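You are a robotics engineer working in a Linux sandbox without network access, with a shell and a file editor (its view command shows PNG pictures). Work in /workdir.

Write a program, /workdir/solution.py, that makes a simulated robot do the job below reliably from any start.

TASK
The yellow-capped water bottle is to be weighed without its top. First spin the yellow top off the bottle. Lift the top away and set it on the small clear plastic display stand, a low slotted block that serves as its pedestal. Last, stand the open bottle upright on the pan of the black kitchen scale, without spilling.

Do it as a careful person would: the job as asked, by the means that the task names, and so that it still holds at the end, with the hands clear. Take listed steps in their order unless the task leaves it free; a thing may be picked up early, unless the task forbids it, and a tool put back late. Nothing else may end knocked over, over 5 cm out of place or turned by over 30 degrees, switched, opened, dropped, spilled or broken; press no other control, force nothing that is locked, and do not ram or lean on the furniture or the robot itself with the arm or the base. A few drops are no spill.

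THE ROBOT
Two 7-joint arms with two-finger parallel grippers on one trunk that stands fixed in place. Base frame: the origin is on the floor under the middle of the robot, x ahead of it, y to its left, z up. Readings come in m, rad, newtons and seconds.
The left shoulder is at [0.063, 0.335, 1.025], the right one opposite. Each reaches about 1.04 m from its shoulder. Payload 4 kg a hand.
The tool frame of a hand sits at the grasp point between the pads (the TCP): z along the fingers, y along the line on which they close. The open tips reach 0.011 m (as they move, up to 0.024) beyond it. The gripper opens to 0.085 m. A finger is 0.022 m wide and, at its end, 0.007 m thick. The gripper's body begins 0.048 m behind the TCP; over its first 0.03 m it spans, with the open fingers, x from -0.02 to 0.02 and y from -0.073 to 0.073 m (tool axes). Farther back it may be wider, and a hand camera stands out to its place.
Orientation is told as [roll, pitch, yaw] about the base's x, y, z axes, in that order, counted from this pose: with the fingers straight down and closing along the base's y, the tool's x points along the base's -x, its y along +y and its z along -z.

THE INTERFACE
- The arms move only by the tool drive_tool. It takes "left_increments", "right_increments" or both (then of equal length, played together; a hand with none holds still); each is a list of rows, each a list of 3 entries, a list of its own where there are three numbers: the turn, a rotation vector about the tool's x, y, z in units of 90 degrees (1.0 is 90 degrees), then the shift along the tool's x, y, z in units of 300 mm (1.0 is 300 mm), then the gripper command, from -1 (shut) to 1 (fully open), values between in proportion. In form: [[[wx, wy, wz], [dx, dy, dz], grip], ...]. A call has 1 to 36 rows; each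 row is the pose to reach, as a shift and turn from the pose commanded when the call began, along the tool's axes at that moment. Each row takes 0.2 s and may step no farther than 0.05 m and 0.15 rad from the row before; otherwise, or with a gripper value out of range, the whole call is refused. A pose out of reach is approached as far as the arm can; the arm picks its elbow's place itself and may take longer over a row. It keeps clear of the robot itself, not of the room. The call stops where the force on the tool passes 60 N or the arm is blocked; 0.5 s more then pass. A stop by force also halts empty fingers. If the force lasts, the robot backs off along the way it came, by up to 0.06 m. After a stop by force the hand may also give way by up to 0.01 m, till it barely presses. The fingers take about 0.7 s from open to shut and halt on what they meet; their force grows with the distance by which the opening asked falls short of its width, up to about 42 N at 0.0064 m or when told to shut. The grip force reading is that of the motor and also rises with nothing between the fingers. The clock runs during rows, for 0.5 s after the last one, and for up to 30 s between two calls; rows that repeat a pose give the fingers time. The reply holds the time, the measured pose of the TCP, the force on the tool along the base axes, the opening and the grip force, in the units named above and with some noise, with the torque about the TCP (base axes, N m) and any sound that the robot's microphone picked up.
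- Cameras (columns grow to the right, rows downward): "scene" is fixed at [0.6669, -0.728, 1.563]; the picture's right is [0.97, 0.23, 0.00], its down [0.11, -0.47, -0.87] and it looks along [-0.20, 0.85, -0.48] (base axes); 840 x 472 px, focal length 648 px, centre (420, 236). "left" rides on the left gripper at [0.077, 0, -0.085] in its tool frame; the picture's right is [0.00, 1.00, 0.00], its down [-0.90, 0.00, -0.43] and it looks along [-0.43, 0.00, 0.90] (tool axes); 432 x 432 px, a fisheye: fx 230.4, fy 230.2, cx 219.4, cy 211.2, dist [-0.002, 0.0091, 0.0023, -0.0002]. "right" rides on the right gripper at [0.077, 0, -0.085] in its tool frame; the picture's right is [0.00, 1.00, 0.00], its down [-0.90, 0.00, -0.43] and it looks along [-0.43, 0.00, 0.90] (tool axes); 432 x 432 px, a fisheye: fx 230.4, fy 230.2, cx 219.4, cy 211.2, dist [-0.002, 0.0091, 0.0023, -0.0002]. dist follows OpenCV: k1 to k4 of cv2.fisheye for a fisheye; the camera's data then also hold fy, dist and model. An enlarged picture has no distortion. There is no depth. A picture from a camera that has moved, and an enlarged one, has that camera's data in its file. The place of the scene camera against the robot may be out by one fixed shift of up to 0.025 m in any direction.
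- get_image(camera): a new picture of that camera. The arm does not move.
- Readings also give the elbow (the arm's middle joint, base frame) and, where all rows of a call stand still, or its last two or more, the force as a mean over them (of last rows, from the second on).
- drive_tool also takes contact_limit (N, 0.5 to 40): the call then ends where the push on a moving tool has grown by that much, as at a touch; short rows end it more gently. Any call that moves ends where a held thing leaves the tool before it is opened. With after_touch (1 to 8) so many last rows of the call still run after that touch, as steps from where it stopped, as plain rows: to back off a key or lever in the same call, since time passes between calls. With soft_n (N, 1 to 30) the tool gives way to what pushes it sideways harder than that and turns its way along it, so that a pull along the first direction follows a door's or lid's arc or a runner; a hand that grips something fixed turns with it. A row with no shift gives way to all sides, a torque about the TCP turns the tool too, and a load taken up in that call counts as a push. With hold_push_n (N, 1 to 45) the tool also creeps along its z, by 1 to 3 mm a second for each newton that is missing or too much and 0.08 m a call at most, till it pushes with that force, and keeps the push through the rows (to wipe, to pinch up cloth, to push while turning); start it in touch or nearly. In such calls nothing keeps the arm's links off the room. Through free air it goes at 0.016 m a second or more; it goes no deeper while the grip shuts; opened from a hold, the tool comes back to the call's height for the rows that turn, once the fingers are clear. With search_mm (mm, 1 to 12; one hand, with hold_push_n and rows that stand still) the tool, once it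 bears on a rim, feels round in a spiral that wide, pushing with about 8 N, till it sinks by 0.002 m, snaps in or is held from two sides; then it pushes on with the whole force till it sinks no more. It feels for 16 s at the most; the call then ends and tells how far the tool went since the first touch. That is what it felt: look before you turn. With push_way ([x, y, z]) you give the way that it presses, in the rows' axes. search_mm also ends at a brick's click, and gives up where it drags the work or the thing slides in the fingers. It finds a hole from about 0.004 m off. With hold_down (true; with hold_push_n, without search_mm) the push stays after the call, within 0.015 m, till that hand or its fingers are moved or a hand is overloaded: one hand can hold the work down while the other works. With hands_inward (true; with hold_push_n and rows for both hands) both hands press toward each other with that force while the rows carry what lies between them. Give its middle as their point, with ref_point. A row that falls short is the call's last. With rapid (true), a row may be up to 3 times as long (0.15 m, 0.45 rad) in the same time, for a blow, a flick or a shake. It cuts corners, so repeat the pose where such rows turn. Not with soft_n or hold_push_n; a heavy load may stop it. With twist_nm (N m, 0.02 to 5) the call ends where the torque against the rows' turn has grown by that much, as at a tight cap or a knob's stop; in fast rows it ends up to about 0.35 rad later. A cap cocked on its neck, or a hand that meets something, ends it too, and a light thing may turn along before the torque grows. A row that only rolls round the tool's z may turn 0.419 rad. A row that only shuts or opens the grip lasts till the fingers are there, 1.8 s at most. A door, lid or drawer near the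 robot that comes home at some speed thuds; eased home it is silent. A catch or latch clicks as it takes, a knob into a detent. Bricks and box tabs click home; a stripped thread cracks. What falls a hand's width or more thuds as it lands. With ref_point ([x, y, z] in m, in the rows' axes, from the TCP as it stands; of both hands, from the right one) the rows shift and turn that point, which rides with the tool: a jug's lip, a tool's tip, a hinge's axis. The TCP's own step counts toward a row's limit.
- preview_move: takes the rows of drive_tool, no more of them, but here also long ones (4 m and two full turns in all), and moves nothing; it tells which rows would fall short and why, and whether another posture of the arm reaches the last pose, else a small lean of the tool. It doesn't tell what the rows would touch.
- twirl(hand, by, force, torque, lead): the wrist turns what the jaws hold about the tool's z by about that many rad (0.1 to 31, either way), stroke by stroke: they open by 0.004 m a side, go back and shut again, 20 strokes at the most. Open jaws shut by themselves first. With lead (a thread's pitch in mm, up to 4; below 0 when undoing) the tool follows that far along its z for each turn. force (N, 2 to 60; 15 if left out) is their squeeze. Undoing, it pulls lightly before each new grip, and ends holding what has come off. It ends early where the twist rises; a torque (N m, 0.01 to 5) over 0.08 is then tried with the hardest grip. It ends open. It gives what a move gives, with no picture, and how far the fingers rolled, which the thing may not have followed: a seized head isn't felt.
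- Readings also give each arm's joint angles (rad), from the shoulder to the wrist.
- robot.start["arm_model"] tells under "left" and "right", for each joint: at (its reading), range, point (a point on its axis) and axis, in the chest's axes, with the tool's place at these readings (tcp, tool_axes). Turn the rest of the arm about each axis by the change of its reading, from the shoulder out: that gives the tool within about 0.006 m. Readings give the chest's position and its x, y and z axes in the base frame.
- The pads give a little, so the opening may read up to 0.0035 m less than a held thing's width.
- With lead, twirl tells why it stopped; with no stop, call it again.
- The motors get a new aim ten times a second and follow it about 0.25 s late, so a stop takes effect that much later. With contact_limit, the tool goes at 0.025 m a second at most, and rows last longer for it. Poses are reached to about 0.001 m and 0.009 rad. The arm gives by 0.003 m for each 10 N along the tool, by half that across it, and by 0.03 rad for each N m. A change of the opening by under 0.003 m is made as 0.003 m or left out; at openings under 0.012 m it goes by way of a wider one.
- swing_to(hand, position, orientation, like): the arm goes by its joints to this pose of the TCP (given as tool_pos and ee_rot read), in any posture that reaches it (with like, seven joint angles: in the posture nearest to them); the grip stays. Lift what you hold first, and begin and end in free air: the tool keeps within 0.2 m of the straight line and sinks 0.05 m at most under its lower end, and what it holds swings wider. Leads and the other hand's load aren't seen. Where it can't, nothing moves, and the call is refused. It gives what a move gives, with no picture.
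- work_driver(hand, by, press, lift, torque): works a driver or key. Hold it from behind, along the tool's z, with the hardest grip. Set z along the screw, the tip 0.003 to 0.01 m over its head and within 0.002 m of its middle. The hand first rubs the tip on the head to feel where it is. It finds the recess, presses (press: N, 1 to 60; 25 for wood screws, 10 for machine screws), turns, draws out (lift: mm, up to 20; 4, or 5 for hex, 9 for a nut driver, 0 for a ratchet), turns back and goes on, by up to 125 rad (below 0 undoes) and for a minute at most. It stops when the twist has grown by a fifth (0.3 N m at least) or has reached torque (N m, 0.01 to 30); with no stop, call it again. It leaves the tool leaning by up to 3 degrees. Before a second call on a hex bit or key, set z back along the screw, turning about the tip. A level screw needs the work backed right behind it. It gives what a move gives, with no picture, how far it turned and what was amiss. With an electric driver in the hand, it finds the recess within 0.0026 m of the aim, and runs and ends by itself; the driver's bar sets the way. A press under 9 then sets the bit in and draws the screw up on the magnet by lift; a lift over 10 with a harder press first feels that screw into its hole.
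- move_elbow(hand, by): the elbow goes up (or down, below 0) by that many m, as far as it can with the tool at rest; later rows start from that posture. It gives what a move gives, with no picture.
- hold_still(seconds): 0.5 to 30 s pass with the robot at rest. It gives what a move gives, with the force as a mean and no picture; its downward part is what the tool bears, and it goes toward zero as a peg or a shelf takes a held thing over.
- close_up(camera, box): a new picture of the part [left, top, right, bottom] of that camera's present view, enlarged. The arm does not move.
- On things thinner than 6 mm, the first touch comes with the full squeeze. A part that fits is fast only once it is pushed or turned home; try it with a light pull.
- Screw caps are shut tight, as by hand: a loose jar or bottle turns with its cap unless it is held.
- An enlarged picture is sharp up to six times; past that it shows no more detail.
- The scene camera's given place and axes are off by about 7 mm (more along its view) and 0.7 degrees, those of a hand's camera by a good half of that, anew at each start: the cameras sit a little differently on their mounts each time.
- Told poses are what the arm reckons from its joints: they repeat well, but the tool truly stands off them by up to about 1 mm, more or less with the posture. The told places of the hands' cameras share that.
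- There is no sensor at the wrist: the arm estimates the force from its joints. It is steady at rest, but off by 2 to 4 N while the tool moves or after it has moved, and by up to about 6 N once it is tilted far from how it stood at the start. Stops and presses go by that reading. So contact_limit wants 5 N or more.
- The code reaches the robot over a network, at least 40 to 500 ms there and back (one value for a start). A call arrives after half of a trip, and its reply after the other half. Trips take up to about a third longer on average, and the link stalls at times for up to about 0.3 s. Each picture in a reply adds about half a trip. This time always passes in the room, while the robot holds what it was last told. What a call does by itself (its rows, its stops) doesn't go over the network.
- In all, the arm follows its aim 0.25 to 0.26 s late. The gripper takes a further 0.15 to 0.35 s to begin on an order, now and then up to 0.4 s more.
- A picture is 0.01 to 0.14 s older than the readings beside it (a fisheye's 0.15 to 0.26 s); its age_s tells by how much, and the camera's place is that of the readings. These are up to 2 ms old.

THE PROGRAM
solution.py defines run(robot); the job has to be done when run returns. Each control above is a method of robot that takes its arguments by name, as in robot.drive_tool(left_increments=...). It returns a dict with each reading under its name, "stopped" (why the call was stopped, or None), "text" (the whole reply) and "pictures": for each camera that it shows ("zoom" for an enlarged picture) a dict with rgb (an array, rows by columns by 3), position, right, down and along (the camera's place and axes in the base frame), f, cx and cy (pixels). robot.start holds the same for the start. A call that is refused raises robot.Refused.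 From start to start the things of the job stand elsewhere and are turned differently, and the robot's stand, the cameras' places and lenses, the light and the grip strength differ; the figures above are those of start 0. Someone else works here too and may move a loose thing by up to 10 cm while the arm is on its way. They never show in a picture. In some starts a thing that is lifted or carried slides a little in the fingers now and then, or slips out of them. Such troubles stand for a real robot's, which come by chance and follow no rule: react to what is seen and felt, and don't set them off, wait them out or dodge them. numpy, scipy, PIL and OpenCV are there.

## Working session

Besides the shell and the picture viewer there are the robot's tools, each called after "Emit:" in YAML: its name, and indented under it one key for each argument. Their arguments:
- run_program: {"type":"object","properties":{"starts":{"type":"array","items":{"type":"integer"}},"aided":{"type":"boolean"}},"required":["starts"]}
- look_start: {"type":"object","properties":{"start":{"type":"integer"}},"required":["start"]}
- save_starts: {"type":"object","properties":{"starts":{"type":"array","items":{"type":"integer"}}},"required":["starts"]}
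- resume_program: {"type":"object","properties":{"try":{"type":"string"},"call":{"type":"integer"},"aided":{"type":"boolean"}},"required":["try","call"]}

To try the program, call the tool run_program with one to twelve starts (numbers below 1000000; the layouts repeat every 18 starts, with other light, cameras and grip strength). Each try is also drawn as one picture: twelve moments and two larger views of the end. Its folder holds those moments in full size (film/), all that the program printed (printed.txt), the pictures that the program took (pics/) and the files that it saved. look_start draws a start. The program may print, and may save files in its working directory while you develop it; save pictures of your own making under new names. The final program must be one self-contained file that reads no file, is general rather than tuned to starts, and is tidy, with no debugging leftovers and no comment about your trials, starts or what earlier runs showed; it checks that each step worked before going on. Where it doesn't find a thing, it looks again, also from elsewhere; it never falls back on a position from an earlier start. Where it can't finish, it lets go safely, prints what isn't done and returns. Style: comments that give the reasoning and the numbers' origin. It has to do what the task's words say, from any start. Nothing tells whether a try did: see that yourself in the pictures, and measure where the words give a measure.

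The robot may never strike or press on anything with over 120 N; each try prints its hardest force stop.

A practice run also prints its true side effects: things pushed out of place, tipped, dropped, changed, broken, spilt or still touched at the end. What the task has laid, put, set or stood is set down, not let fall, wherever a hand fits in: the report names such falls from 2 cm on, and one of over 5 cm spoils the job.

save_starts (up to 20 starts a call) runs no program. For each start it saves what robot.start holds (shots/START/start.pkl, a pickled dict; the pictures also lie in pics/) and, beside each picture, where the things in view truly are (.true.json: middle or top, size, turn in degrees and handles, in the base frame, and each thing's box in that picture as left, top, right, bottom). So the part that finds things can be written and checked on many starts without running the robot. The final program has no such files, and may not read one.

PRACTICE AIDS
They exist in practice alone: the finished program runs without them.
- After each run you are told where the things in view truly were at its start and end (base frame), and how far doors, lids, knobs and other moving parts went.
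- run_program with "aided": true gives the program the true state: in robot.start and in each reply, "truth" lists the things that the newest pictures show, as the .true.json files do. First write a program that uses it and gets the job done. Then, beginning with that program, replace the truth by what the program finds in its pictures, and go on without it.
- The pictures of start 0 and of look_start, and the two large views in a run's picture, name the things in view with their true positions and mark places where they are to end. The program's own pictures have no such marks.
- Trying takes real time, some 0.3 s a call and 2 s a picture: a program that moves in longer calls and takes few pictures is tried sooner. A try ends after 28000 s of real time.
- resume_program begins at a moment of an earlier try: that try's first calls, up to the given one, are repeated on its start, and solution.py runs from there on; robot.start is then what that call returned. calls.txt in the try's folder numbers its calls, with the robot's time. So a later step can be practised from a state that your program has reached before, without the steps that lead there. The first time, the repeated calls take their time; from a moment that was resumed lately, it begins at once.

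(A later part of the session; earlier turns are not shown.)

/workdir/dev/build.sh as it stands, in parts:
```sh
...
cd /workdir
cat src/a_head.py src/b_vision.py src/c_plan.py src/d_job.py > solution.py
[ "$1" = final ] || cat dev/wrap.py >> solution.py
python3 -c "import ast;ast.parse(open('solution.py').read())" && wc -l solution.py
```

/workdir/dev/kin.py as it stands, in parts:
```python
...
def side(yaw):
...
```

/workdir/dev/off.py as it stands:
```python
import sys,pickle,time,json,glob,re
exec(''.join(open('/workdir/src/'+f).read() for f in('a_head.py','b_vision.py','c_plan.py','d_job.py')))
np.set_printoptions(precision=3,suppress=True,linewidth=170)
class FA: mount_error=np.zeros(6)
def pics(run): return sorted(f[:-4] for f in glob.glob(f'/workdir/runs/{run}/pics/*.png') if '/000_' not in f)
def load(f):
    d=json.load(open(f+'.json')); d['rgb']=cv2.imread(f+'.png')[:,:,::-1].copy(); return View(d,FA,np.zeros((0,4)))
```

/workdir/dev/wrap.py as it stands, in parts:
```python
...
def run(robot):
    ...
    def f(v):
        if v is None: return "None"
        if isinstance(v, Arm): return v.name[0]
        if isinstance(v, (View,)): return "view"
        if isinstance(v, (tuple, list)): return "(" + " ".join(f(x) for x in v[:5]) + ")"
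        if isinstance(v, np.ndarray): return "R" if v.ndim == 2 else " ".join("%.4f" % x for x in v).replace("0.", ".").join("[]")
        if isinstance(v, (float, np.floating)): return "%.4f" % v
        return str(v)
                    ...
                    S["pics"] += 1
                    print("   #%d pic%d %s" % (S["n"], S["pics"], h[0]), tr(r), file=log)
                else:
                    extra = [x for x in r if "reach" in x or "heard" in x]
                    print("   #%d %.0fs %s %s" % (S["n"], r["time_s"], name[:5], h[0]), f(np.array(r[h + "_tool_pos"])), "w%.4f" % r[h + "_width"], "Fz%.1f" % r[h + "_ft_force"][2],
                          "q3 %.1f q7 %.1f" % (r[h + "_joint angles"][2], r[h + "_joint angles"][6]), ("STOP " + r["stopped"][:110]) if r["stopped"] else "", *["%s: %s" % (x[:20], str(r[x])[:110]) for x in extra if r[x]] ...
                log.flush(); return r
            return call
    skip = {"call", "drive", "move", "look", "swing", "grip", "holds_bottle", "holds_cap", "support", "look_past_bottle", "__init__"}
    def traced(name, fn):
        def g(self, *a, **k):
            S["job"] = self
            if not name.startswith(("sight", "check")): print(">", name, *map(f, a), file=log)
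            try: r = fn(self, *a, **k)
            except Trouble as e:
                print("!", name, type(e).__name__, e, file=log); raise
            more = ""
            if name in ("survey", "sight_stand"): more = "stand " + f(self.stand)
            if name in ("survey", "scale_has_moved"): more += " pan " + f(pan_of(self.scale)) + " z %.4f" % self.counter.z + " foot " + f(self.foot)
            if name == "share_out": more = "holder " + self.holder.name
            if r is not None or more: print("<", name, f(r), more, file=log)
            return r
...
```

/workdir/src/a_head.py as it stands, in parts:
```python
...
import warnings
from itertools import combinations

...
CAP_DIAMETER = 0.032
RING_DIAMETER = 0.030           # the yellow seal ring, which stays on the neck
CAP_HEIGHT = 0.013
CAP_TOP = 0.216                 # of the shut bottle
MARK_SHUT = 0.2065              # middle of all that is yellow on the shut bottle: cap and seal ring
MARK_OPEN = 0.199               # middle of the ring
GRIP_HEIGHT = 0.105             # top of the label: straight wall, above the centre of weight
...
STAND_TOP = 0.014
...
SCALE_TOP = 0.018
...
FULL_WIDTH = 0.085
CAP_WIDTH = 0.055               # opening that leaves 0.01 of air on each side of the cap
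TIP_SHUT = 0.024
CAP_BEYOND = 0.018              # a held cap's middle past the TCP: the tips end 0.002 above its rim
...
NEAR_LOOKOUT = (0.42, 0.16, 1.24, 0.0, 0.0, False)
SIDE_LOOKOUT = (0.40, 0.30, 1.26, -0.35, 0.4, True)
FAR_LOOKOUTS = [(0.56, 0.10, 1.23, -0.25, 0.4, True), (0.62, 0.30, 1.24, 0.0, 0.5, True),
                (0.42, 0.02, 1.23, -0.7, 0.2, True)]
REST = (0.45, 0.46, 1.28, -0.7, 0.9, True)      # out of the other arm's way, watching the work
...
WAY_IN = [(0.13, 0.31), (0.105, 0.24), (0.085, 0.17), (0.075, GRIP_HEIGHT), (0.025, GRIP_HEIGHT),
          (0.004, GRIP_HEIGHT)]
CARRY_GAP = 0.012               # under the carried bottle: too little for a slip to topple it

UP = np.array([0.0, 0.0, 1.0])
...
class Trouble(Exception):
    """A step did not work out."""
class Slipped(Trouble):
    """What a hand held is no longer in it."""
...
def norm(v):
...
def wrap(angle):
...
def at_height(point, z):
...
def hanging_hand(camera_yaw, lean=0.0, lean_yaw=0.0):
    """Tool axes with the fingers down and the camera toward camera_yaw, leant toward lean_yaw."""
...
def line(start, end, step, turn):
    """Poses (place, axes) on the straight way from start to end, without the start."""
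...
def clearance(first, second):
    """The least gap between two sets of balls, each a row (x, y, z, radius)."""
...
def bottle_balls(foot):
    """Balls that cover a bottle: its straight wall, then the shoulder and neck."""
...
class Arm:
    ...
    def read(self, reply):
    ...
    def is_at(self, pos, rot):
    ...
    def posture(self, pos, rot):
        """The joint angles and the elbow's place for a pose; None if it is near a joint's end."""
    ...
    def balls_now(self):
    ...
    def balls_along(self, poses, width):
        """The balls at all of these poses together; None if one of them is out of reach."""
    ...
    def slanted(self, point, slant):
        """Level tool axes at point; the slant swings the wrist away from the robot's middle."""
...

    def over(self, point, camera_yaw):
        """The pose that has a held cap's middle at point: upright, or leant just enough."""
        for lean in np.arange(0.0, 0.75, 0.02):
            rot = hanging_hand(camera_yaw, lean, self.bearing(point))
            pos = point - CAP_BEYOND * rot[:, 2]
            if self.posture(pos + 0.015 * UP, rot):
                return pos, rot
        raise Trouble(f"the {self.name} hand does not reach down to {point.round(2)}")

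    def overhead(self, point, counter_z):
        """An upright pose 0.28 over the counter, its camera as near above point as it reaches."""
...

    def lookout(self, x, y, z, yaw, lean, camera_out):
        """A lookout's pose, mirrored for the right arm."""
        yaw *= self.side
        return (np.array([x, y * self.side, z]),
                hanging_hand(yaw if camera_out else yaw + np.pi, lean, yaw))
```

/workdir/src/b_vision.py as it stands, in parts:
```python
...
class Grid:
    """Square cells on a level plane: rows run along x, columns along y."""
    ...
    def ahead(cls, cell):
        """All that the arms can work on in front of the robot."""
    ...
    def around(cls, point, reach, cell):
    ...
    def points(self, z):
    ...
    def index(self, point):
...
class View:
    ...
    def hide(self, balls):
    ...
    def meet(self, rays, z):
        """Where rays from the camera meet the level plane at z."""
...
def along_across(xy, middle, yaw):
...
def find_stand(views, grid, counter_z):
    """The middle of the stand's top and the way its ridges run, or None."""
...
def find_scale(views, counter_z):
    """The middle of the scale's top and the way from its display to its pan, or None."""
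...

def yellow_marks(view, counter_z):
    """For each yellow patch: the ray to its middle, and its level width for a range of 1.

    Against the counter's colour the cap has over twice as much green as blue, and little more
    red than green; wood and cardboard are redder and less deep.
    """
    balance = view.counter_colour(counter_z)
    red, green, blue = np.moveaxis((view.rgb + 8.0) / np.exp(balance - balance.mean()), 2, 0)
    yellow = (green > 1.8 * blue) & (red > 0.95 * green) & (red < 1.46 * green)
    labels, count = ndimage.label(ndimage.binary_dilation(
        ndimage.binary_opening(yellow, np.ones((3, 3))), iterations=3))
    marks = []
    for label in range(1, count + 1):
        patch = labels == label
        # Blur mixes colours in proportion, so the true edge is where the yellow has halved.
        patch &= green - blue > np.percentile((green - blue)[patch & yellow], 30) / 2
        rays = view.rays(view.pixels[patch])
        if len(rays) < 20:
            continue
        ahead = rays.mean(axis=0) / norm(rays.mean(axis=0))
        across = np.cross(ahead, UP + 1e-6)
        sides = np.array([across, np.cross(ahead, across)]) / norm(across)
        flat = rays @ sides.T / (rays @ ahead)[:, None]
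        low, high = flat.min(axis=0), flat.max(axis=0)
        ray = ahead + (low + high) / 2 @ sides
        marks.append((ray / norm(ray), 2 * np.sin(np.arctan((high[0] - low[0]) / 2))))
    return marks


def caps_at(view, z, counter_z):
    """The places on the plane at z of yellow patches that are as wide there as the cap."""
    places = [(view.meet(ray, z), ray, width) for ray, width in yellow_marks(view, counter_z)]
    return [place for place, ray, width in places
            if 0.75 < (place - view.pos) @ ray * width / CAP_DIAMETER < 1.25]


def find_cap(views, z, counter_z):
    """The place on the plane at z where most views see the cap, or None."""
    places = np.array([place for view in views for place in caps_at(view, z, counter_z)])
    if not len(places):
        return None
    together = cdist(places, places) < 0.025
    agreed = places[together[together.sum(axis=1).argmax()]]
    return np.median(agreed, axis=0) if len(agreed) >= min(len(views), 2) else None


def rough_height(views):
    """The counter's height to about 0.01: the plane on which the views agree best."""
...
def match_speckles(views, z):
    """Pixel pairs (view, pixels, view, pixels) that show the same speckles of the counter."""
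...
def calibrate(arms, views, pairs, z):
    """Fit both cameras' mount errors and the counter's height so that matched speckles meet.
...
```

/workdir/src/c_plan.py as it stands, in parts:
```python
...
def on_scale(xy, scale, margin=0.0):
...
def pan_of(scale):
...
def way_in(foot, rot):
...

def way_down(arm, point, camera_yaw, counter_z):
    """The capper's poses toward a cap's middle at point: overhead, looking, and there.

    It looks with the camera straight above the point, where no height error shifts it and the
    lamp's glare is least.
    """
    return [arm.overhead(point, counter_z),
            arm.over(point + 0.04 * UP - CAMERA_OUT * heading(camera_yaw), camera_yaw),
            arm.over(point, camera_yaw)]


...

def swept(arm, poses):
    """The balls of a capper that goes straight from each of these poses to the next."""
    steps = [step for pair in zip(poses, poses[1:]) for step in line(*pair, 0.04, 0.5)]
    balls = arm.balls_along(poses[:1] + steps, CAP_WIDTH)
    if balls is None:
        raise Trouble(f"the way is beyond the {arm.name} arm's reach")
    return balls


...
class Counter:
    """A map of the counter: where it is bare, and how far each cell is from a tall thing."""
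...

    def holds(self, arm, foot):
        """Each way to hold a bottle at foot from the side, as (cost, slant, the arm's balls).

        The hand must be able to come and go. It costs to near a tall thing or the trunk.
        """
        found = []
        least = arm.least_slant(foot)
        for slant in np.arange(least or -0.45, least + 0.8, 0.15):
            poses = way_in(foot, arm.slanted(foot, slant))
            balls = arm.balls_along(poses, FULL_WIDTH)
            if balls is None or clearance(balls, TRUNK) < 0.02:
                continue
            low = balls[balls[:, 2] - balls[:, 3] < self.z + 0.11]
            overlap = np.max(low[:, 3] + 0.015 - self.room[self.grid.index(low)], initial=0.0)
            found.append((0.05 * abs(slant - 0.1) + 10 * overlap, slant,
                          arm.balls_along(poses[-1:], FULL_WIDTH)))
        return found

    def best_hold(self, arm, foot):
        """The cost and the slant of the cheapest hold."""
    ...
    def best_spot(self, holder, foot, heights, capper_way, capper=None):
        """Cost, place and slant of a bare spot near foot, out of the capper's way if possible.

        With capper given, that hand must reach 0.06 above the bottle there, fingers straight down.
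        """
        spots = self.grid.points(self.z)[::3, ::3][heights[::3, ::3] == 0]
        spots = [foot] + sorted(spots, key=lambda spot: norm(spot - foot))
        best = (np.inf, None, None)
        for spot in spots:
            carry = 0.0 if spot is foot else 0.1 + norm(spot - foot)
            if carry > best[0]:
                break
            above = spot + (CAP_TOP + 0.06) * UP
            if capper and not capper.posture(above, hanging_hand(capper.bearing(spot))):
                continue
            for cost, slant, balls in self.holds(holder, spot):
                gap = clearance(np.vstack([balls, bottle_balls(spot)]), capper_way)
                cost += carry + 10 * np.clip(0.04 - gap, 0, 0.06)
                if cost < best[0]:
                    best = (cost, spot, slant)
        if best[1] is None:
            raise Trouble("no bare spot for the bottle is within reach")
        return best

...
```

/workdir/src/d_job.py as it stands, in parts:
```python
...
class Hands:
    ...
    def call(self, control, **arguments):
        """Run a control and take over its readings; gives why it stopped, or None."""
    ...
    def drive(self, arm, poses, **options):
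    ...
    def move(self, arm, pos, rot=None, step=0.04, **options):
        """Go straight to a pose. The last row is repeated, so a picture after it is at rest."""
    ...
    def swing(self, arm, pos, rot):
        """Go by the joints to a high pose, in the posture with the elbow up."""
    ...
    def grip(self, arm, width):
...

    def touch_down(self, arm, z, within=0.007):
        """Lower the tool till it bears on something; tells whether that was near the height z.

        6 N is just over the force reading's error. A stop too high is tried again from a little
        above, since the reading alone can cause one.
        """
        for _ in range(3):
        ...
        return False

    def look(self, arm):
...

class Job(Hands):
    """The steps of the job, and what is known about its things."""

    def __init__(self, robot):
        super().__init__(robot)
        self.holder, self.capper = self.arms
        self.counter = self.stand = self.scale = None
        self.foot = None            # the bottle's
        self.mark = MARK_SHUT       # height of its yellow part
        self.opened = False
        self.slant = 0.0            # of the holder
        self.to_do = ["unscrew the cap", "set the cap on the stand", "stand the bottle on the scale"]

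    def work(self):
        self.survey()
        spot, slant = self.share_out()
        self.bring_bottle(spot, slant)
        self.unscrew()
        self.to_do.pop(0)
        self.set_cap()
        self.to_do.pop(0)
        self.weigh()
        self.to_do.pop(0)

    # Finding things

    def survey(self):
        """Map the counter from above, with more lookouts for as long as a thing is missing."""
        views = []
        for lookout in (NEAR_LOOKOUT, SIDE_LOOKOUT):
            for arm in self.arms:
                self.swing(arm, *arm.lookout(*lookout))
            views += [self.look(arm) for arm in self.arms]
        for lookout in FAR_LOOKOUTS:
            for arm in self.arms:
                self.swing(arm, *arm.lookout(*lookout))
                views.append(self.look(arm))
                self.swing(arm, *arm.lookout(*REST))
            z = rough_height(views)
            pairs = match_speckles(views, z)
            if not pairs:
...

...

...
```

```bash
cd /workdir; python3 - <<'E'
p='src/a_head.py'; s=open(p).read()
a=s.index('    def over(self'); b=s.index('    def lookout')
s=s[:a]+'''    def over(self, point, camera_yaw):
        """The pose that has a held cap's middle at point: upright, or leant just enough."""
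        for lean in np.arange(0.0, 1.1, 0.02):
            rot = hanging_hand(camera_yaw, lean, self.bearing(point))
            pos = point - CAP_BEYOND * rot[:, 2]
            if self.posture(pos + 0.015 * UP, rot):
                return pos, rot
        raise Trouble(f"the {self.name} hand does not reach down to {point.round(2)}")

'''+s[b:]
s=s.replace('''CARRY_GAP = 0.012               # under the carried bottle: too little for a slip to topple it
''','''IN_FRONT = 3                    # the step of that way which is level with the grip, clear of it
CARRY_GAP = 0.012               # under the carried bottle: too little for a slip to topple it
CAP_TRAVEL = 0.255              # height of the carried cap: 0.03 over the neck and the holder
''')
s=s.replace("from itertools import combinations","from collections import namedtuple\nfrom itertools import combinations")
open(p,'w').write(s)

p='src/b_vision.py'; s=open(p).read()
s=s.replace('''def yellow_marks(view, counter_z):
    """For each yellow patch: the ray to its middle, and its level width for a range of 1.
''','''Mark = namedtuple("Mark", "ray width height")


def yellow_marks(view, counter_z):
    """For each yellow patch: the ray to its middle, and its level width and height at range 1.
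''')
s=s.replace("marks.append((ray / norm(ray), 2 * np.sin(np.arctan((high[0] - low[0]) / 2))))","marks.append(Mark(ray / norm(ray), *2 * np.sin(np.arctan((high - low) / 2))))")
old=s[s.index('def caps_at'):s.index('def find_cap')]
s=s.replace(old,'''def caps_at(view, z, counter_z):
    """The places on the plane at z of yellow patches that are as large there as the cap."""
    places = []
    for mark in yellow_marks(view, counter_z):
        place = view.meet(mark.ray, z)
        size = (place - view.pos) @ mark.ray / CAP_DIAMETER
        if max(mark.width, mark.height) * size > 0.75 and mark.width * size < 1.25:
            places.append(place)
    return places


''')
open(p,'w').write(s)

p='src/c_plan.py'; s=open(p).read()
old=s[s.index('def way_down'):s.index('def swept')]
s=s.replace(old,'''def way_down(arm, point, closing_yaw, counter_z):
    """The capper's poses high over a cap's middle at point and at it, closing along closing_yaw."""
    camera_yaw = arm.bearing(point) + wrap(2 * (closing_yaw - arm.bearing(point)) + np.pi) / 2
    return [arm.over(at_height(point, counter_z + CAP_TRAVEL), camera_yaw),
            arm.over(point, camera_yaw)]


def way_to_stand(arm, stand, counter_z):
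    """The fingers close across the ridges: that centres the cap the way it could tip off."""
    seat = at_height(stand[0], counter_z + STAND_TOP + CAP_HEIGHT / 2)
    return way_down(arm, seat, stand[1] + np.pi / 2, counter_z)


''')
s=s.replace('''        spots = self.grid.points(self.z)[::3, ::3][heights[::3, ::3] == 0]
        spots = [foot] + sorted(spots, key=lambda spot: norm(spot - foot))
        best = (np.inf, None, None)
        for spot in spots:
''','''        best = (np.inf, None, None)
        for spot in [foot] + self.bare_spots(heights, foot):
''')
s=s.replace('''    def holds(self, arm, foot):''','''    def bare_spots(self, heights, near):
        """Places 0.015 apart with room for the bottle, the nearest first."""
        spots = self.grid.points(self.z)[::3, ::3][heights[::3, ::3] == 0]
        return sorted(spots, key=lambda spot: norm(spot - near))

    def holds(self, arm, foot):''')
open(p,'w').write(s)

p='src/d_job.py'; s=open(p).read()
s=s[:s.index('class Job(Hands)')]+'''class Job(Hands):
    """The steps of the job, and what is known about its things."""

    def __init__(self, robot):
        super().__init__(robot)
        self.holder, self.capper = self.arms
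        self.counter = self.stand = self.scale = None
        self.foot = None            # where the bottle's foot is
        self.mark = MARK_SHUT       # how far its yellow part is seen above that
        self.opened = False
        self.hanging = False        # whether it is off the counter
        self.slide = 0.0            # how far it has moved in the fingers since it was lifted
        self.slant = 0.0            # of the holder
        self.to_do = ["unscrew the cap", "set the cap on the stand", "stand the bottle on the scale"]

    def work(self):
        self.survey()
        self.share_out()
        self.take_bottle()
        self.bring_bottle(*self.work_spot(self.holder, self.capper)[1:])
        self.get_cap()
        del self.to_do[0]
        self.set_cap()
        del self.to_do[0]
        self.weigh()
        self.check_end()

    # Finding things

    def survey(self):
        """Map the counter from above, with more lookouts for as long as a thing is missing."""
        views = []
        for lookout in (NEAR_LOOKOUT, SIDE_LOOKOUT):
            for arm in self.arms:
                self.swing(arm, *arm.lookout(*lookout))
            views += [self.look(arm) for arm in self.arms]
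        for lookout in FAR_LOOKOUTS:
            for arm in self.arms:
                self.swing(arm, *arm.lookout(*lookout))
                views.append(self.look(arm))
                self.swing(arm, *arm.lookout(*REST))
            z = rough_height(views)
            pairs = match_speckles(views, z)
            if not pairs:
                continue
            z, sure = calibrate(self.arms, views, pairs, z)
            cap = find_cap(views, z + MARK_SHUT, z)
            if cap is None:
                continue
            self.foot = at_height(cap, z)
            for view in views:
                view.hide(bottle_balls(self.foot))
            self.stand, self.scale = find_stand(views, Grid.ahead(0.002), z), find_scale(views, z)
            if self.stand and self.scale:
                self.counter = Counter(views, z, sure, self.foot, self.scale)
                return
        raise Trouble("the bottle, the stand and the scale were not all found")

    def look_past_bottle(self, arm):
        view = self.look(arm)
        view.hide(bottle_balls(self.foot))
        return view

    def seek(self, arm, find, what):
        """Look from one lookout after another with a raised hand, till find(views) succeeds."""
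        views = []
        for lookout in [SIDE_LOOKOUT] + FAR_LOOKOUTS + [REST]:
            pose = arm.lookout(*lookout)
            other = self.capper if arm is self.holder else self.holder
            if clearance(arm.balls_along([pose], FULL_WIDTH), other.balls_now()) < 0.05:
                continue
            self.swing(arm, *pose)
            views.append(self.look(arm))
            found = find(views) if len(views) > 1 else None
            if found is not None:
                return found
        raise Trouble(f"{what} is nowhere to be seen")

    def sight_mark(self):
        """The place and the patch of the bottle's yellow part as the holder sees it, or Nones.

        Seen from well above, its known height gives the range; from the side, its width does.
        """
        view = self.look(self.holder)
        expected = self.foot + self.mark * UP
        found = []
        for mark in yellow_marks(view, self.counter.z):
            diameter = RING_DIAMETER if self.opened else CAP_DIAMETER
            place = view.pos + mark.ray * diameter / mark.width
            if abs(place[2] - expected[2]) < 0.06 and norm(place - expected) < 0.2:
                found.append((view.meet(mark.ray, expected[2]) if mark.ray[2] < -0.35 else place,
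                              mark))
        return min(found, key=lambda each: norm(each[0] - expected), default=(None, None))

    def stand_has_moved(self, view):
        """Look for the stand near its place. Within 0.007, one view only confirms the survey's."""
        z = self.counter.z
        # It can have been moved by 0.1, and reaches 0.04 from its middle.
        stand = find_stand([view], Grid.around(self.stand[0], 0.16, 0.0015), z)
        if stand is None:
            self.stand = self.seek(self.capper, lambda views: find_stand(
                views, Grid.ahead(0.002), z), "the stand")
            return True
        if norm((stand[0] - self.stand[0])[:2]) < 0.007 and np.cos(
                2 * (stand[1] - self.stand[1])) > 0.9:
            return False
        self.stand = stand
        return True

    def scale_has_moved(self):
        """Look for the scale with both hands. Within 0.015, that only confirms the survey's."""
        z = self.counter.z
        scale = find_scale([self.look_past_bottle(arm) for arm in self.arms], z)
        if scale is None:
            scale = self.seek(self.capper, lambda views: find_scale(views, z), "the scale")
            self.swing(self.capper, *self.capper.lookout(*REST))
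        if norm((pan_of(scale) - pan_of(self.scale))[:2]) < 0.015:
            return False
        self.scale = scale
        return True

    def support(self, point):
        """The point laid on the scale or the counter, whichever is under it."""
        return at_height(point, self.counter.z + SCALE_TOP * on_scale(point[:2], self.scale))

    def heights(self):
        return self.counter.heights(self.stand, self.scale)

    # Planning

    def work_spot(self, holder, capper):
        way = swept(capper, way_to_stand(capper, self.stand, self.counter.z))
        return self.counter.best_spot(holder, self.foot, self.heights(), way, capper)

    def share_out(self):
        """Choose which hand holds the bottle and which takes the cap.

        Costs count in metres of carrying. A leant capper sets the cap down on its edge, so each
        0.1 rad of lean counts as 0.5.
        """
        options = []
        for holder, capper in (self.arms, self.arms[::-1]):
            try:
                fingers = way_to_stand(capper, self.stand, self.counter.z)[-1][1][:, 2]
                cost = 5 * np.arcsin(norm(fingers[:2])) + self.work_spot(holder, capper)[0]
                cost += sum(self.counter.best_hold(holder, place)[0]
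                            for place in (self.foot, pan_of(self.scale)))
            except Trouble:
                continue
            options.append((cost, holder, capper))
        if not options:
            raise Trouble("neither hand reaches all that it would have to")
        _, self.holder, self.capper = min(options, key=lambda option: option[0])

    # The holder

    def holds_bottle(self):
        return self.holder.asked_width == 0 and self.holder.width > 0.045

    def take_bottle(self):
        """Come down in front of the bottle and close on it; start over if it is moved."""
        arm = self.holder
        for attempt in range(5):
            in_front = norm(arm.pos - way_in(self.foot, arm.rot)[IN_FRONT][0]) < 0.04
            if in_front and attempt == 0:
                rot, first = arm.rot, IN_FRONT
            else:
                self.slant = self.counter.best_hold(arm, self.foot)[1]
                rot, first = arm.slanted(self.foot, self.slant), 0
                high = way_in(self.foot, rot)[0][0]
                if arm.rot[2, 2] < -0.3:
                    self.swing(arm, high + 0.05 * UP, rot)
                else:
                    self.move(arm, at_height(arm.pos, high[2]))
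            if self.approach(rot, first):
                self.grip(arm, 0.0)
                if self.holds_bottle():
                    self.slide = 0.0
                    return
                self.let_go()
        raise Trouble("the bottle could not be gripped")

    def approach(self, rot, first):
        """Follow the way in, with a look at each step; False if the bottle is not as thought."""
        arm = self.holder
        for step in range(first, len(WAY_IN) - 1):
            self.move(arm, *way_in(self.foot, rot)[step], step=0.025)
            place = self.sight_mark()[0]
            if place is None:
                self.move(arm, at_height(arm.pos, self.foot[2] + WAY_IN[0][1] + 0.03))
                self.foot = self.support(self.seek(arm, lambda views: find_cap(
                    views, self.foot[2] + self.mark, self.counter.z), "the standing bottle"))
                return False
            shift = rot.T @ (place - self.foot)
            self.foot = self.support(place)
            # The range is good to 0.015 from afar, and the open jaws leave 0.01 on each side.
            if abs(shift[1]) > 0.012 or abs(shift[2]) > 0.025:
                return False
        self.move(arm, *way_in(self.foot, rot)[-1], step=0.01)
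        return True

    def let_go(self):
        arm = self.holder
        self.grip(arm, FULL_WIDTH)
        self.foot, self.hanging = self.support(self.foot), False
        self.move(arm, arm.pos - 0.07 * arm.rot[:, 2], step=0.015)

    def seat_bottle(self):
        """See to it that the standing bottle is held, upright and at the right height."""
        if self.holds_bottle() and self.slide < 0.004:
            return
        if self.holder.asked_width == 0:
            self.let_go()
        self.take_bottle()

    def check_bottle(self):
        """See where the held bottle is. While it stands, that gauges the height of its mark."""
        place = self.sight_mark()[0]
        if place is None or not self.holds_bottle():
            raise Slipped("the bottle left the hand")
        if not self.hanging:
            self.mark = place[2] - self.support(place)[2]
        self.foot = place - self.mark * UP

    def carry(self, goal, slant):
        """Carry the bottle to just above goal, and see after each 0.08 how it sits in the hand.

        If it has slid by 0.01, the pads near its tapering shoulder or it leans by 6 degrees: then
        the carry ends at the next bare spot.
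        """
        arm = self.holder
        if not self.hanging:
            self.seat_bottle()
        self.check_bottle()
        route = self.counter.route(arm, self.foot, goal, self.stand, self.scale)
        rots = [arm.slanted(place, each) for place, each in
                zip(route, np.linspace(self.slant, slant, len(route)))]
        poses = [(self.foot, arm.rot)] + list(zip(route, rots))
        # 0.012 a row is 0.06 m/s: the water hardly stirs.
        poses = [step for pair in zip(poses, poses[1:]) for step in line(*pair, 0.012, 0.05)]
        seated = in_hand = arm.rot.T @ (self.foot - arm.pos)
        self.hanging = True
        for first in range(0, len(poses), 8):
            part = [(place - rot @ in_hand, rot) for place, rot in poses[first:first + 8]]
            stopped = self.drive(arm, part + part[-1:])
            self.foot = arm.pos + arm.rot @ in_hand
            self.slant = arm.slant(self.foot)
            self.check_bottle()
            if not arm.is_at(*part[-1]):
                raise Trouble(f"the bottle could not be carried on: {stopped}")
            in_hand = arm.rot.T @ (self.foot - arm.pos)
            self.slide = norm(in_hand - seated)
            if self.slide > 0.01 and self.heights()[self.counter.grid.index(self.foot)] == 0:
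                return

    def set_down(self):
        """Lower the bottle by touch. It hangs on if that comes at the wrong height."""
        arm = self.holder
        support = self.support(self.foot)
        if self.touch_down(arm, arm.pos[2] - self.foot[2] + support[2], within=0.007):
            self.foot, self.hanging = support, False
        else:
            self.move(arm, arm.pos + CARRY_GAP * UP, step=0.01)

    def bring_bottle(self, goal, slant, to_pan=False):
        """Stand the bottle at goal, still held. If it slides or slips out, take it anew."""
        for _ in range(8):
            if not self.hanging and norm((goal - self.foot)[:2]) < 0.015 and (
                    to_pan or abs(slant - self.slant) < 0.1):
                return
            try:
                self.carry(goal, slant)
                if to_pan and self.scale_has_moved():
                    goal = pan_of(self.scale)
                    slant = self.counter.best_hold(self.holder, goal)[1]
                else:
                    self.set_down()
            except Slipped:
                self.let_go()
        raise Trouble("the bottle could not be stood where it should")

    def weigh(self):
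        arm = self.holder
        self.scale_has_moved()
        pan = pan_of(self.scale)
        self.bring_bottle(pan, self.counter.best_hold(arm, pan)[1], to_pan=True)
        self.clear_holder()

    def clear_holder(self):
        arm = self.holder
        if arm.asked_width == 0:
            self.let_go()
        if arm.pos[2] < self.foot[2] + WAY_IN[1][1]:
            self.move(arm, way_in(self.foot, arm.rot)[1][0])

    # The capper

    def holds_cap(self):
        return self.capper.asked_width == 0 and 0.025 < self.capper.width < 0.037

    def rest_capper(self):
        arm = self.capper
        high = self.counter.z + CAP_TRAVEL
        if arm.pos[2] < high:
            camera_yaw = np.arctan2(arm.rot[1, 0], arm.rot[0, 0])
            self.move(arm, *arm.over(at_height(arm.pos + CAP_BEYOND * arm.rot[:, 2], high),
                                     camera_yaw), step=0.025)
        self.move(arm, *arm.lookout(*REST))

    def make_way(self, poses):
        """Carry the bottle aside if it or its holder is where the capper has to go."""
        way = swept(self.capper, poses)
        if clearance(np.vstack([self.holder.balls_now(), bottle_balls(self.foot)]), way) < 0.005:
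            self.rest_capper()
            self.bring_bottle(*self.counter.best_spot(self.holder, self.foot, self.heights(),
                                                      way)[1:])

    def get_cap(self):
        """Get the cap into the capper's fingers: off the neck, or from where it has fallen."""
        for _ in range(6):
            if self.holds_cap():
                return
            self.seat_bottle()
            # From the side, ring and cap are over half as high as wide; the ring alone a quarter.
            mark = self.sight_mark()[1]
            if mark is not None and mark.height > 0.45 * mark.width:
                self.unscrew()
            else:
                self.fetch_cap()
        raise Trouble("the cap could not be taken")

    def unscrew(self):
        """One go at spinning the cap off the held bottle and lifting it clear of the neck."""
        arm, z = self.capper, self.counter.z
        bearing = arm.bearing(self.foot)
        self.grip(arm, FULL_WIDTH)
        # Looks from opposite sides cancel the camera's errors. The second side is the one from
        # which the wrist has the most room to turn the cap loose.
        places = []
        for yaw in (bearing + 1.3, bearing - 1.3):
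            self.move(arm, self.foot + (CAP_TOP + 0.05) * UP, hanging_hand(yaw))
            places += [place for place in caps_at(self.look(arm), z + MARK_SHUT, z)
                       if norm((place - self.foot)[:2]) < 0.03]
        if len(places) != 2:
            return
        self.foot = at_height(np.mean(places, axis=0), z)
        # The grip on a cap 0.013 high wants a better height than pictures give: touch its top.
        self.grip(arm, 0.0)
        self.move(arm, self.foot + (CAP_TOP + 0.045) * UP)
        touched = self.touch_down(arm, z + CAP_TOP + TIP_SHUT, within=0.014)
        top = at_height(self.foot, arm.pos[2] - TIP_SHUT)
        self.move(arm, arm.pos + 0.008 * UP)
        self.grip(arm, CAP_WIDTH)
        grasp = (top + (CAP_BEYOND - CAP_HEIGHT / 2) * UP, arm.rot)
        if touched and not self.drive(arm, line(arm.pose, grasp, 0.005, 1), contact_limit=10):
            if not self.opened:
                self.counter.z = self.foot[2] = top[2] - CAP_TOP
            # The thread's pitch is 3 mm, and 15 rad is more than it takes to run out. The twirl
            # ends with open jaws unless the cap has come off.
            self.call("twirl", hand=arm.name, by=-15, force=30, torque=2.0, lead=-3)
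            if arm.width < 0.037:
                arm.asked_width, self.opened, self.mark = 0.0, True, MARK_OPEN
        self.move(arm, at_height(arm.pos, self.counter.z + CAP_TRAVEL + CAP_BEYOND), step=0.005,
                  contact_limit=15)
        self.move(arm, arm.pos, hanging_hand(bearing))

    def fetch_cap(self):
        """One go at picking the cap up from the counter or from beside the stand's ridges."""
        arm, z = self.capper, self.counter.z
        self.grip(arm, CAP_WIDTH)
        self.rest_capper()
        cap = self.seek(arm, lambda views: find_cap(views, z + CAP_HEIGHT, z), "the cap")
        cap = self.support(cap) + CAP_HEIGHT / 2 * UP
        way = way_down(arm, cap, arm.bearing(cap) + np.pi / 2, z)
        self.make_way(way)
        self.move(arm, *way[0])

    def set_cap(self):
        """Set the cap on the stand's ridges by touch, and see that it has stayed there."""
        arm = self.capper
        for attempt in range(8):
            self.get_cap()
            high, (pos, rot) = way = way_to_stand(arm, self.stand, self.counter.z)
            self.make_way(way)
            self.move(arm, *high, step=0.03)
            if not self.holds_cap() or self.stand_has_moved(self.look_past_bottle(arm)):
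                continue
            self.move(arm, pos + 0.022 * UP, rot, step=0.025)
            # Beside the stand it would touch 0.014 lower. If the stand is seen in place again, it
            # is the cap that has slid in the fingers, so more is allowed.
            released = self.holds_cap() and self.touch_down(arm, pos[2], min(
                0.009 + 0.003 * attempt, 0.015))
            if released:
                self.grip(arm, CAP_WIDTH)
            self.move(arm, pos + 0.02 * UP, step=0.008)
            self.move(arm, *high, step=0.03)
            if released and self.cap_sits():
                self.rest_capper()
                return
        raise Trouble("the cap could not be set on the stand")

    def cap_sits(self):
        """Whether the capper, from above, sees the cap's middle over the stand's ridges."""
        z = self.counter.z
        view = self.look_past_bottle(self.capper)
        for cap in caps_at(view, z + STAND_TOP + CAP_HEIGHT / 2, z):
            # Found in the same picture, the stand shares the camera's errors with the cap.
            view.hide([np.append(cap, 0.019)])
            stand = find_stand([view], Grid.around(cap, 0.07, 0.0015), z) or self.stand
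            along, across = along_across(cap[:2], *stand)
            if abs(along) < 0.02 and abs(across) < 0.006:
                return True
        return False

    # The end

    def check_end(self):
        """See that the bottle stands on the pan, and that the cap is still on the stand."""
        z = self.counter.z
        place = self.sight_mark()[0]
        if place is None or norm((place - pan_of(self.scale))[:2]) > 0.04:
            raise Trouble("the bottle is not seen upright on the pan")
        del self.to_do[0]

    def give_up(self):
        """Set down what the hands hold, and take them clear."""
        for step in (self.put_cap_aside, self.rest_capper, self.put_bottle_down):
            try:
                step()
            except Trouble as trouble:
                print(f"While letting go, {trouble}.")

    def put_cap_aside(self):
        if not self.holds_cap():
            return
        arm = self.capper
        taken = np.vstack([self.holder.balls_now(), bottle_balls(self.foot)])
        for spot in self.counter.bare_spots(self.heights(), at_height(arm.pos, self.counter.z)):
            way = way_down(arm, spot + CAP_HEIGHT / 2 * UP, arm.bearing(spot) + np.pi / 2, spot[2])
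            if clearance(taken, swept(arm, way)) > 0.02:
                self.move(arm, *way[0])
                self.move(arm, way[1][0] + 0.022 * UP, way[1][1], step=0.025)
                self.touch_down(arm, way[1][0][2], within=0.015)
                self.grip(arm, CAP_WIDTH)
                return

    def put_bottle_down(self):
        if self.hanging:
            self.touch_down(self.holder, self.counter.z + GRIP_HEIGHT, within=0.04)
        self.clear_holder()


def run(robot):
    job = Job(robot)
    try:
        job.work()
    except Trouble as trouble:
        if job.counter:
            job.give_up()
        print(f"Stopped because {trouble}. Not done: {'; '.join(job.to_do)}.")
'''
s=s.replace("def touch_down(self, arm, z, within=0.007):","def touch_down(self, arm, z, within):")
open(p,'w').write(s)
p='src/a_head.py'; s=open(p).read()
s=s.replace('''    def over(self, point''','''    def slant(self, point):
        """The slant that the level hand has now."""
        return self.side * wrap(self.bearing(point) - np.arctan2(self.rot[1, 2], self.rot[0, 2]))

    def over(self, point''')
open(p,'w').write(s)
p='dev/wrap.py'; s=open(p).read()
s=s.replace('("survey", "sight_stand")','("survey", "stand_has_moved")').replace('"support", ','"support", "heights", "work_spot", ')
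s=s.replace('if v is None: return "None"','if v is None: return "None"\n        if isinstance(v, Mark): return "asp%.2f" % (v.height / v.width)\n        if callable(v): return "fn"')
s=s.replace('if name == "share_out"','if name == "carry": more = "slide %.4f" % self.slide\n            if name == "share_out"')
open(p,'w').write(s)
E
dev/build.sh
cat > dev/t15.py <<'E'
# planner check on the saved maps, with true places
exec(open('dev/off.py').read())
for d in sorted(glob.glob('runs/00[67]_*'),key=lambda x:int(x.split('start')[-1])):
    s=int(d.split('start')[-1]); m=pickle.load(open(d+'/map.pkl','rb'))
    class R: start=pickle.load(open(f'shots/{s}/start.pkl','rb'))
    J=Job(R); c=J.counter=Counter.__new__(Counter); vars(c).update(m['counter']); c.grid=Grid.ahead(.005); J.stand,J.scale=m['stand'],m['scale']
    J.foot=at_height(np.array(re.search(r'foot \[(\S+) (\S+)',open(d+'/log.txt').read()).groups(),float),c.z)
    t=time.time(); J.share_out(); cost,spot,slant=J.work_spot(J.holder,J.capper); t=time.time()-t
    way=way_to_stand(J.capper,J.stand,c.z); own=np.vstack([J.holder.balls_along(way_in(spot,J.holder.slanted(spot,slant))[-1:],.06),bottle_balls(spot)])
    b=J.capper.bearing(spot); neck=(spot+(CAP_TRAVEL+CAP_BEYOND)*UP,hanging_hand(b)); rest=J.capper.lookout(*REST); g=[]
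    for ps in(way,[neck,way[0]],[way[0],rest],[rest,(spot+(CAP_TOP+.05)*UP,hanging_hand(b+1.3)),(spot+(CAP_TOP+.05)*UP,hanging_hand(b-1.3))],[neck,rest]):
        try: g.append(clearance(own,swept(J.capper,ps)))
        except Trouble: g.append(np.nan)
    print(s,J.holder.name[0],J.foot[:2],spot[:2],'slant %.2f cost %.2f'%(slant,cost),'lean',np.array([np.arcsin(norm(w[1][:2,2])) for w in way]),'gaps',np.array(g),'%.1fs'%t)
E
timeout 550 python3 dev/t15.py
```

```text
1356 solution.py
0 l [ 0.422 -0.114] [ 0.422 -0.114] slant 0.51 cost 0.09 lean [0.42 0.04] gaps [0.033 0.021 0.045 0.019 0.025] 0.2s
1 l [ 0.709 -0.137] [ 0.465 -0.19 ] slant -0.15 cost 0.37 lean [0.06 0.  ] gaps [0.039 0.017 0.055 0.019 0.025] 2.8s
2 l [ 0.422 -0.283] [ 0.422 -0.283] slant -0.00 cost 0.26 lean [0. 0.] gaps [0.029 0.018 0.078 0.019 0.025] 2.7s
3 l [ 0.483 -0.121] [ 0.465 -0.175] slant -0.15 cost 0.22 lean [0.2 0. ] gaps [0.035 0.017 0.057 0.019 0.025] 2.3s
4 l [ 0.502 -0.101] [ 0.465 -0.19 ] slant -0.15 cost 0.23 lean [0.06 0.  ] gaps [0.038 0.018 0.062 0.019 0.025] 2.6s
5 l [ 0.753 -0.13 ] [ 0.555 -0.175] slant 0.15 cost 0.31 lean [0.5  0.14] gaps [0.061 0.023 0.064 0.019 0.025] 0.4s
6 r [ 0.668 -0.149] [0.48 0.02] slant 0.49 cost 0.37 lean [0.28 0.  ] gaps [0.218 0.018 0.248 0.019 0.025] 0.5s
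7 l [ 0.708 -0.133] [ 0.465 -0.28 ] slant -0.00 cost 0.42 lean [0.06 0.  ] gaps [0.04  0.018 0.06  0.019 0.025] 2.4s
8 l [ 0.757 -0.074] [ 0.555 -0.16 ] slant -0.00 cost 0.32 lean [0.4  0.02] gaps [0.054 0.02  0.049 0.019 0.025] 0.6s
9 l [ 0.704 -0.186] [ 0.465 -0.19 ] slant -0.00 cost 0.34 lean [0.12 0.  ] gaps [0.048 0.02  0.06  0.019 0.025] 2.2s
10 l [ 0.712 -0.174] [0.42 0.05] slant 0.64 cost 0.50 lean [0. 0.] gaps [0.042 0.022 0.092 0.019 0.025] 2.9s
11 l [ 0.457 -0.096] [ 0.435 -0.325] slant -0.00 cost 0.65 lean [0.08 0.  ] gaps [0.048 0.018 0.083 0.019 0.025] 4.9s
12 l [ 0.503 -0.132] [ 0.495 -0.145] slant 0.15 cost 0.12 lean [0.32 0.  ] gaps [0.055 0.025 0.088 0.019 0.025] 0.3s
```

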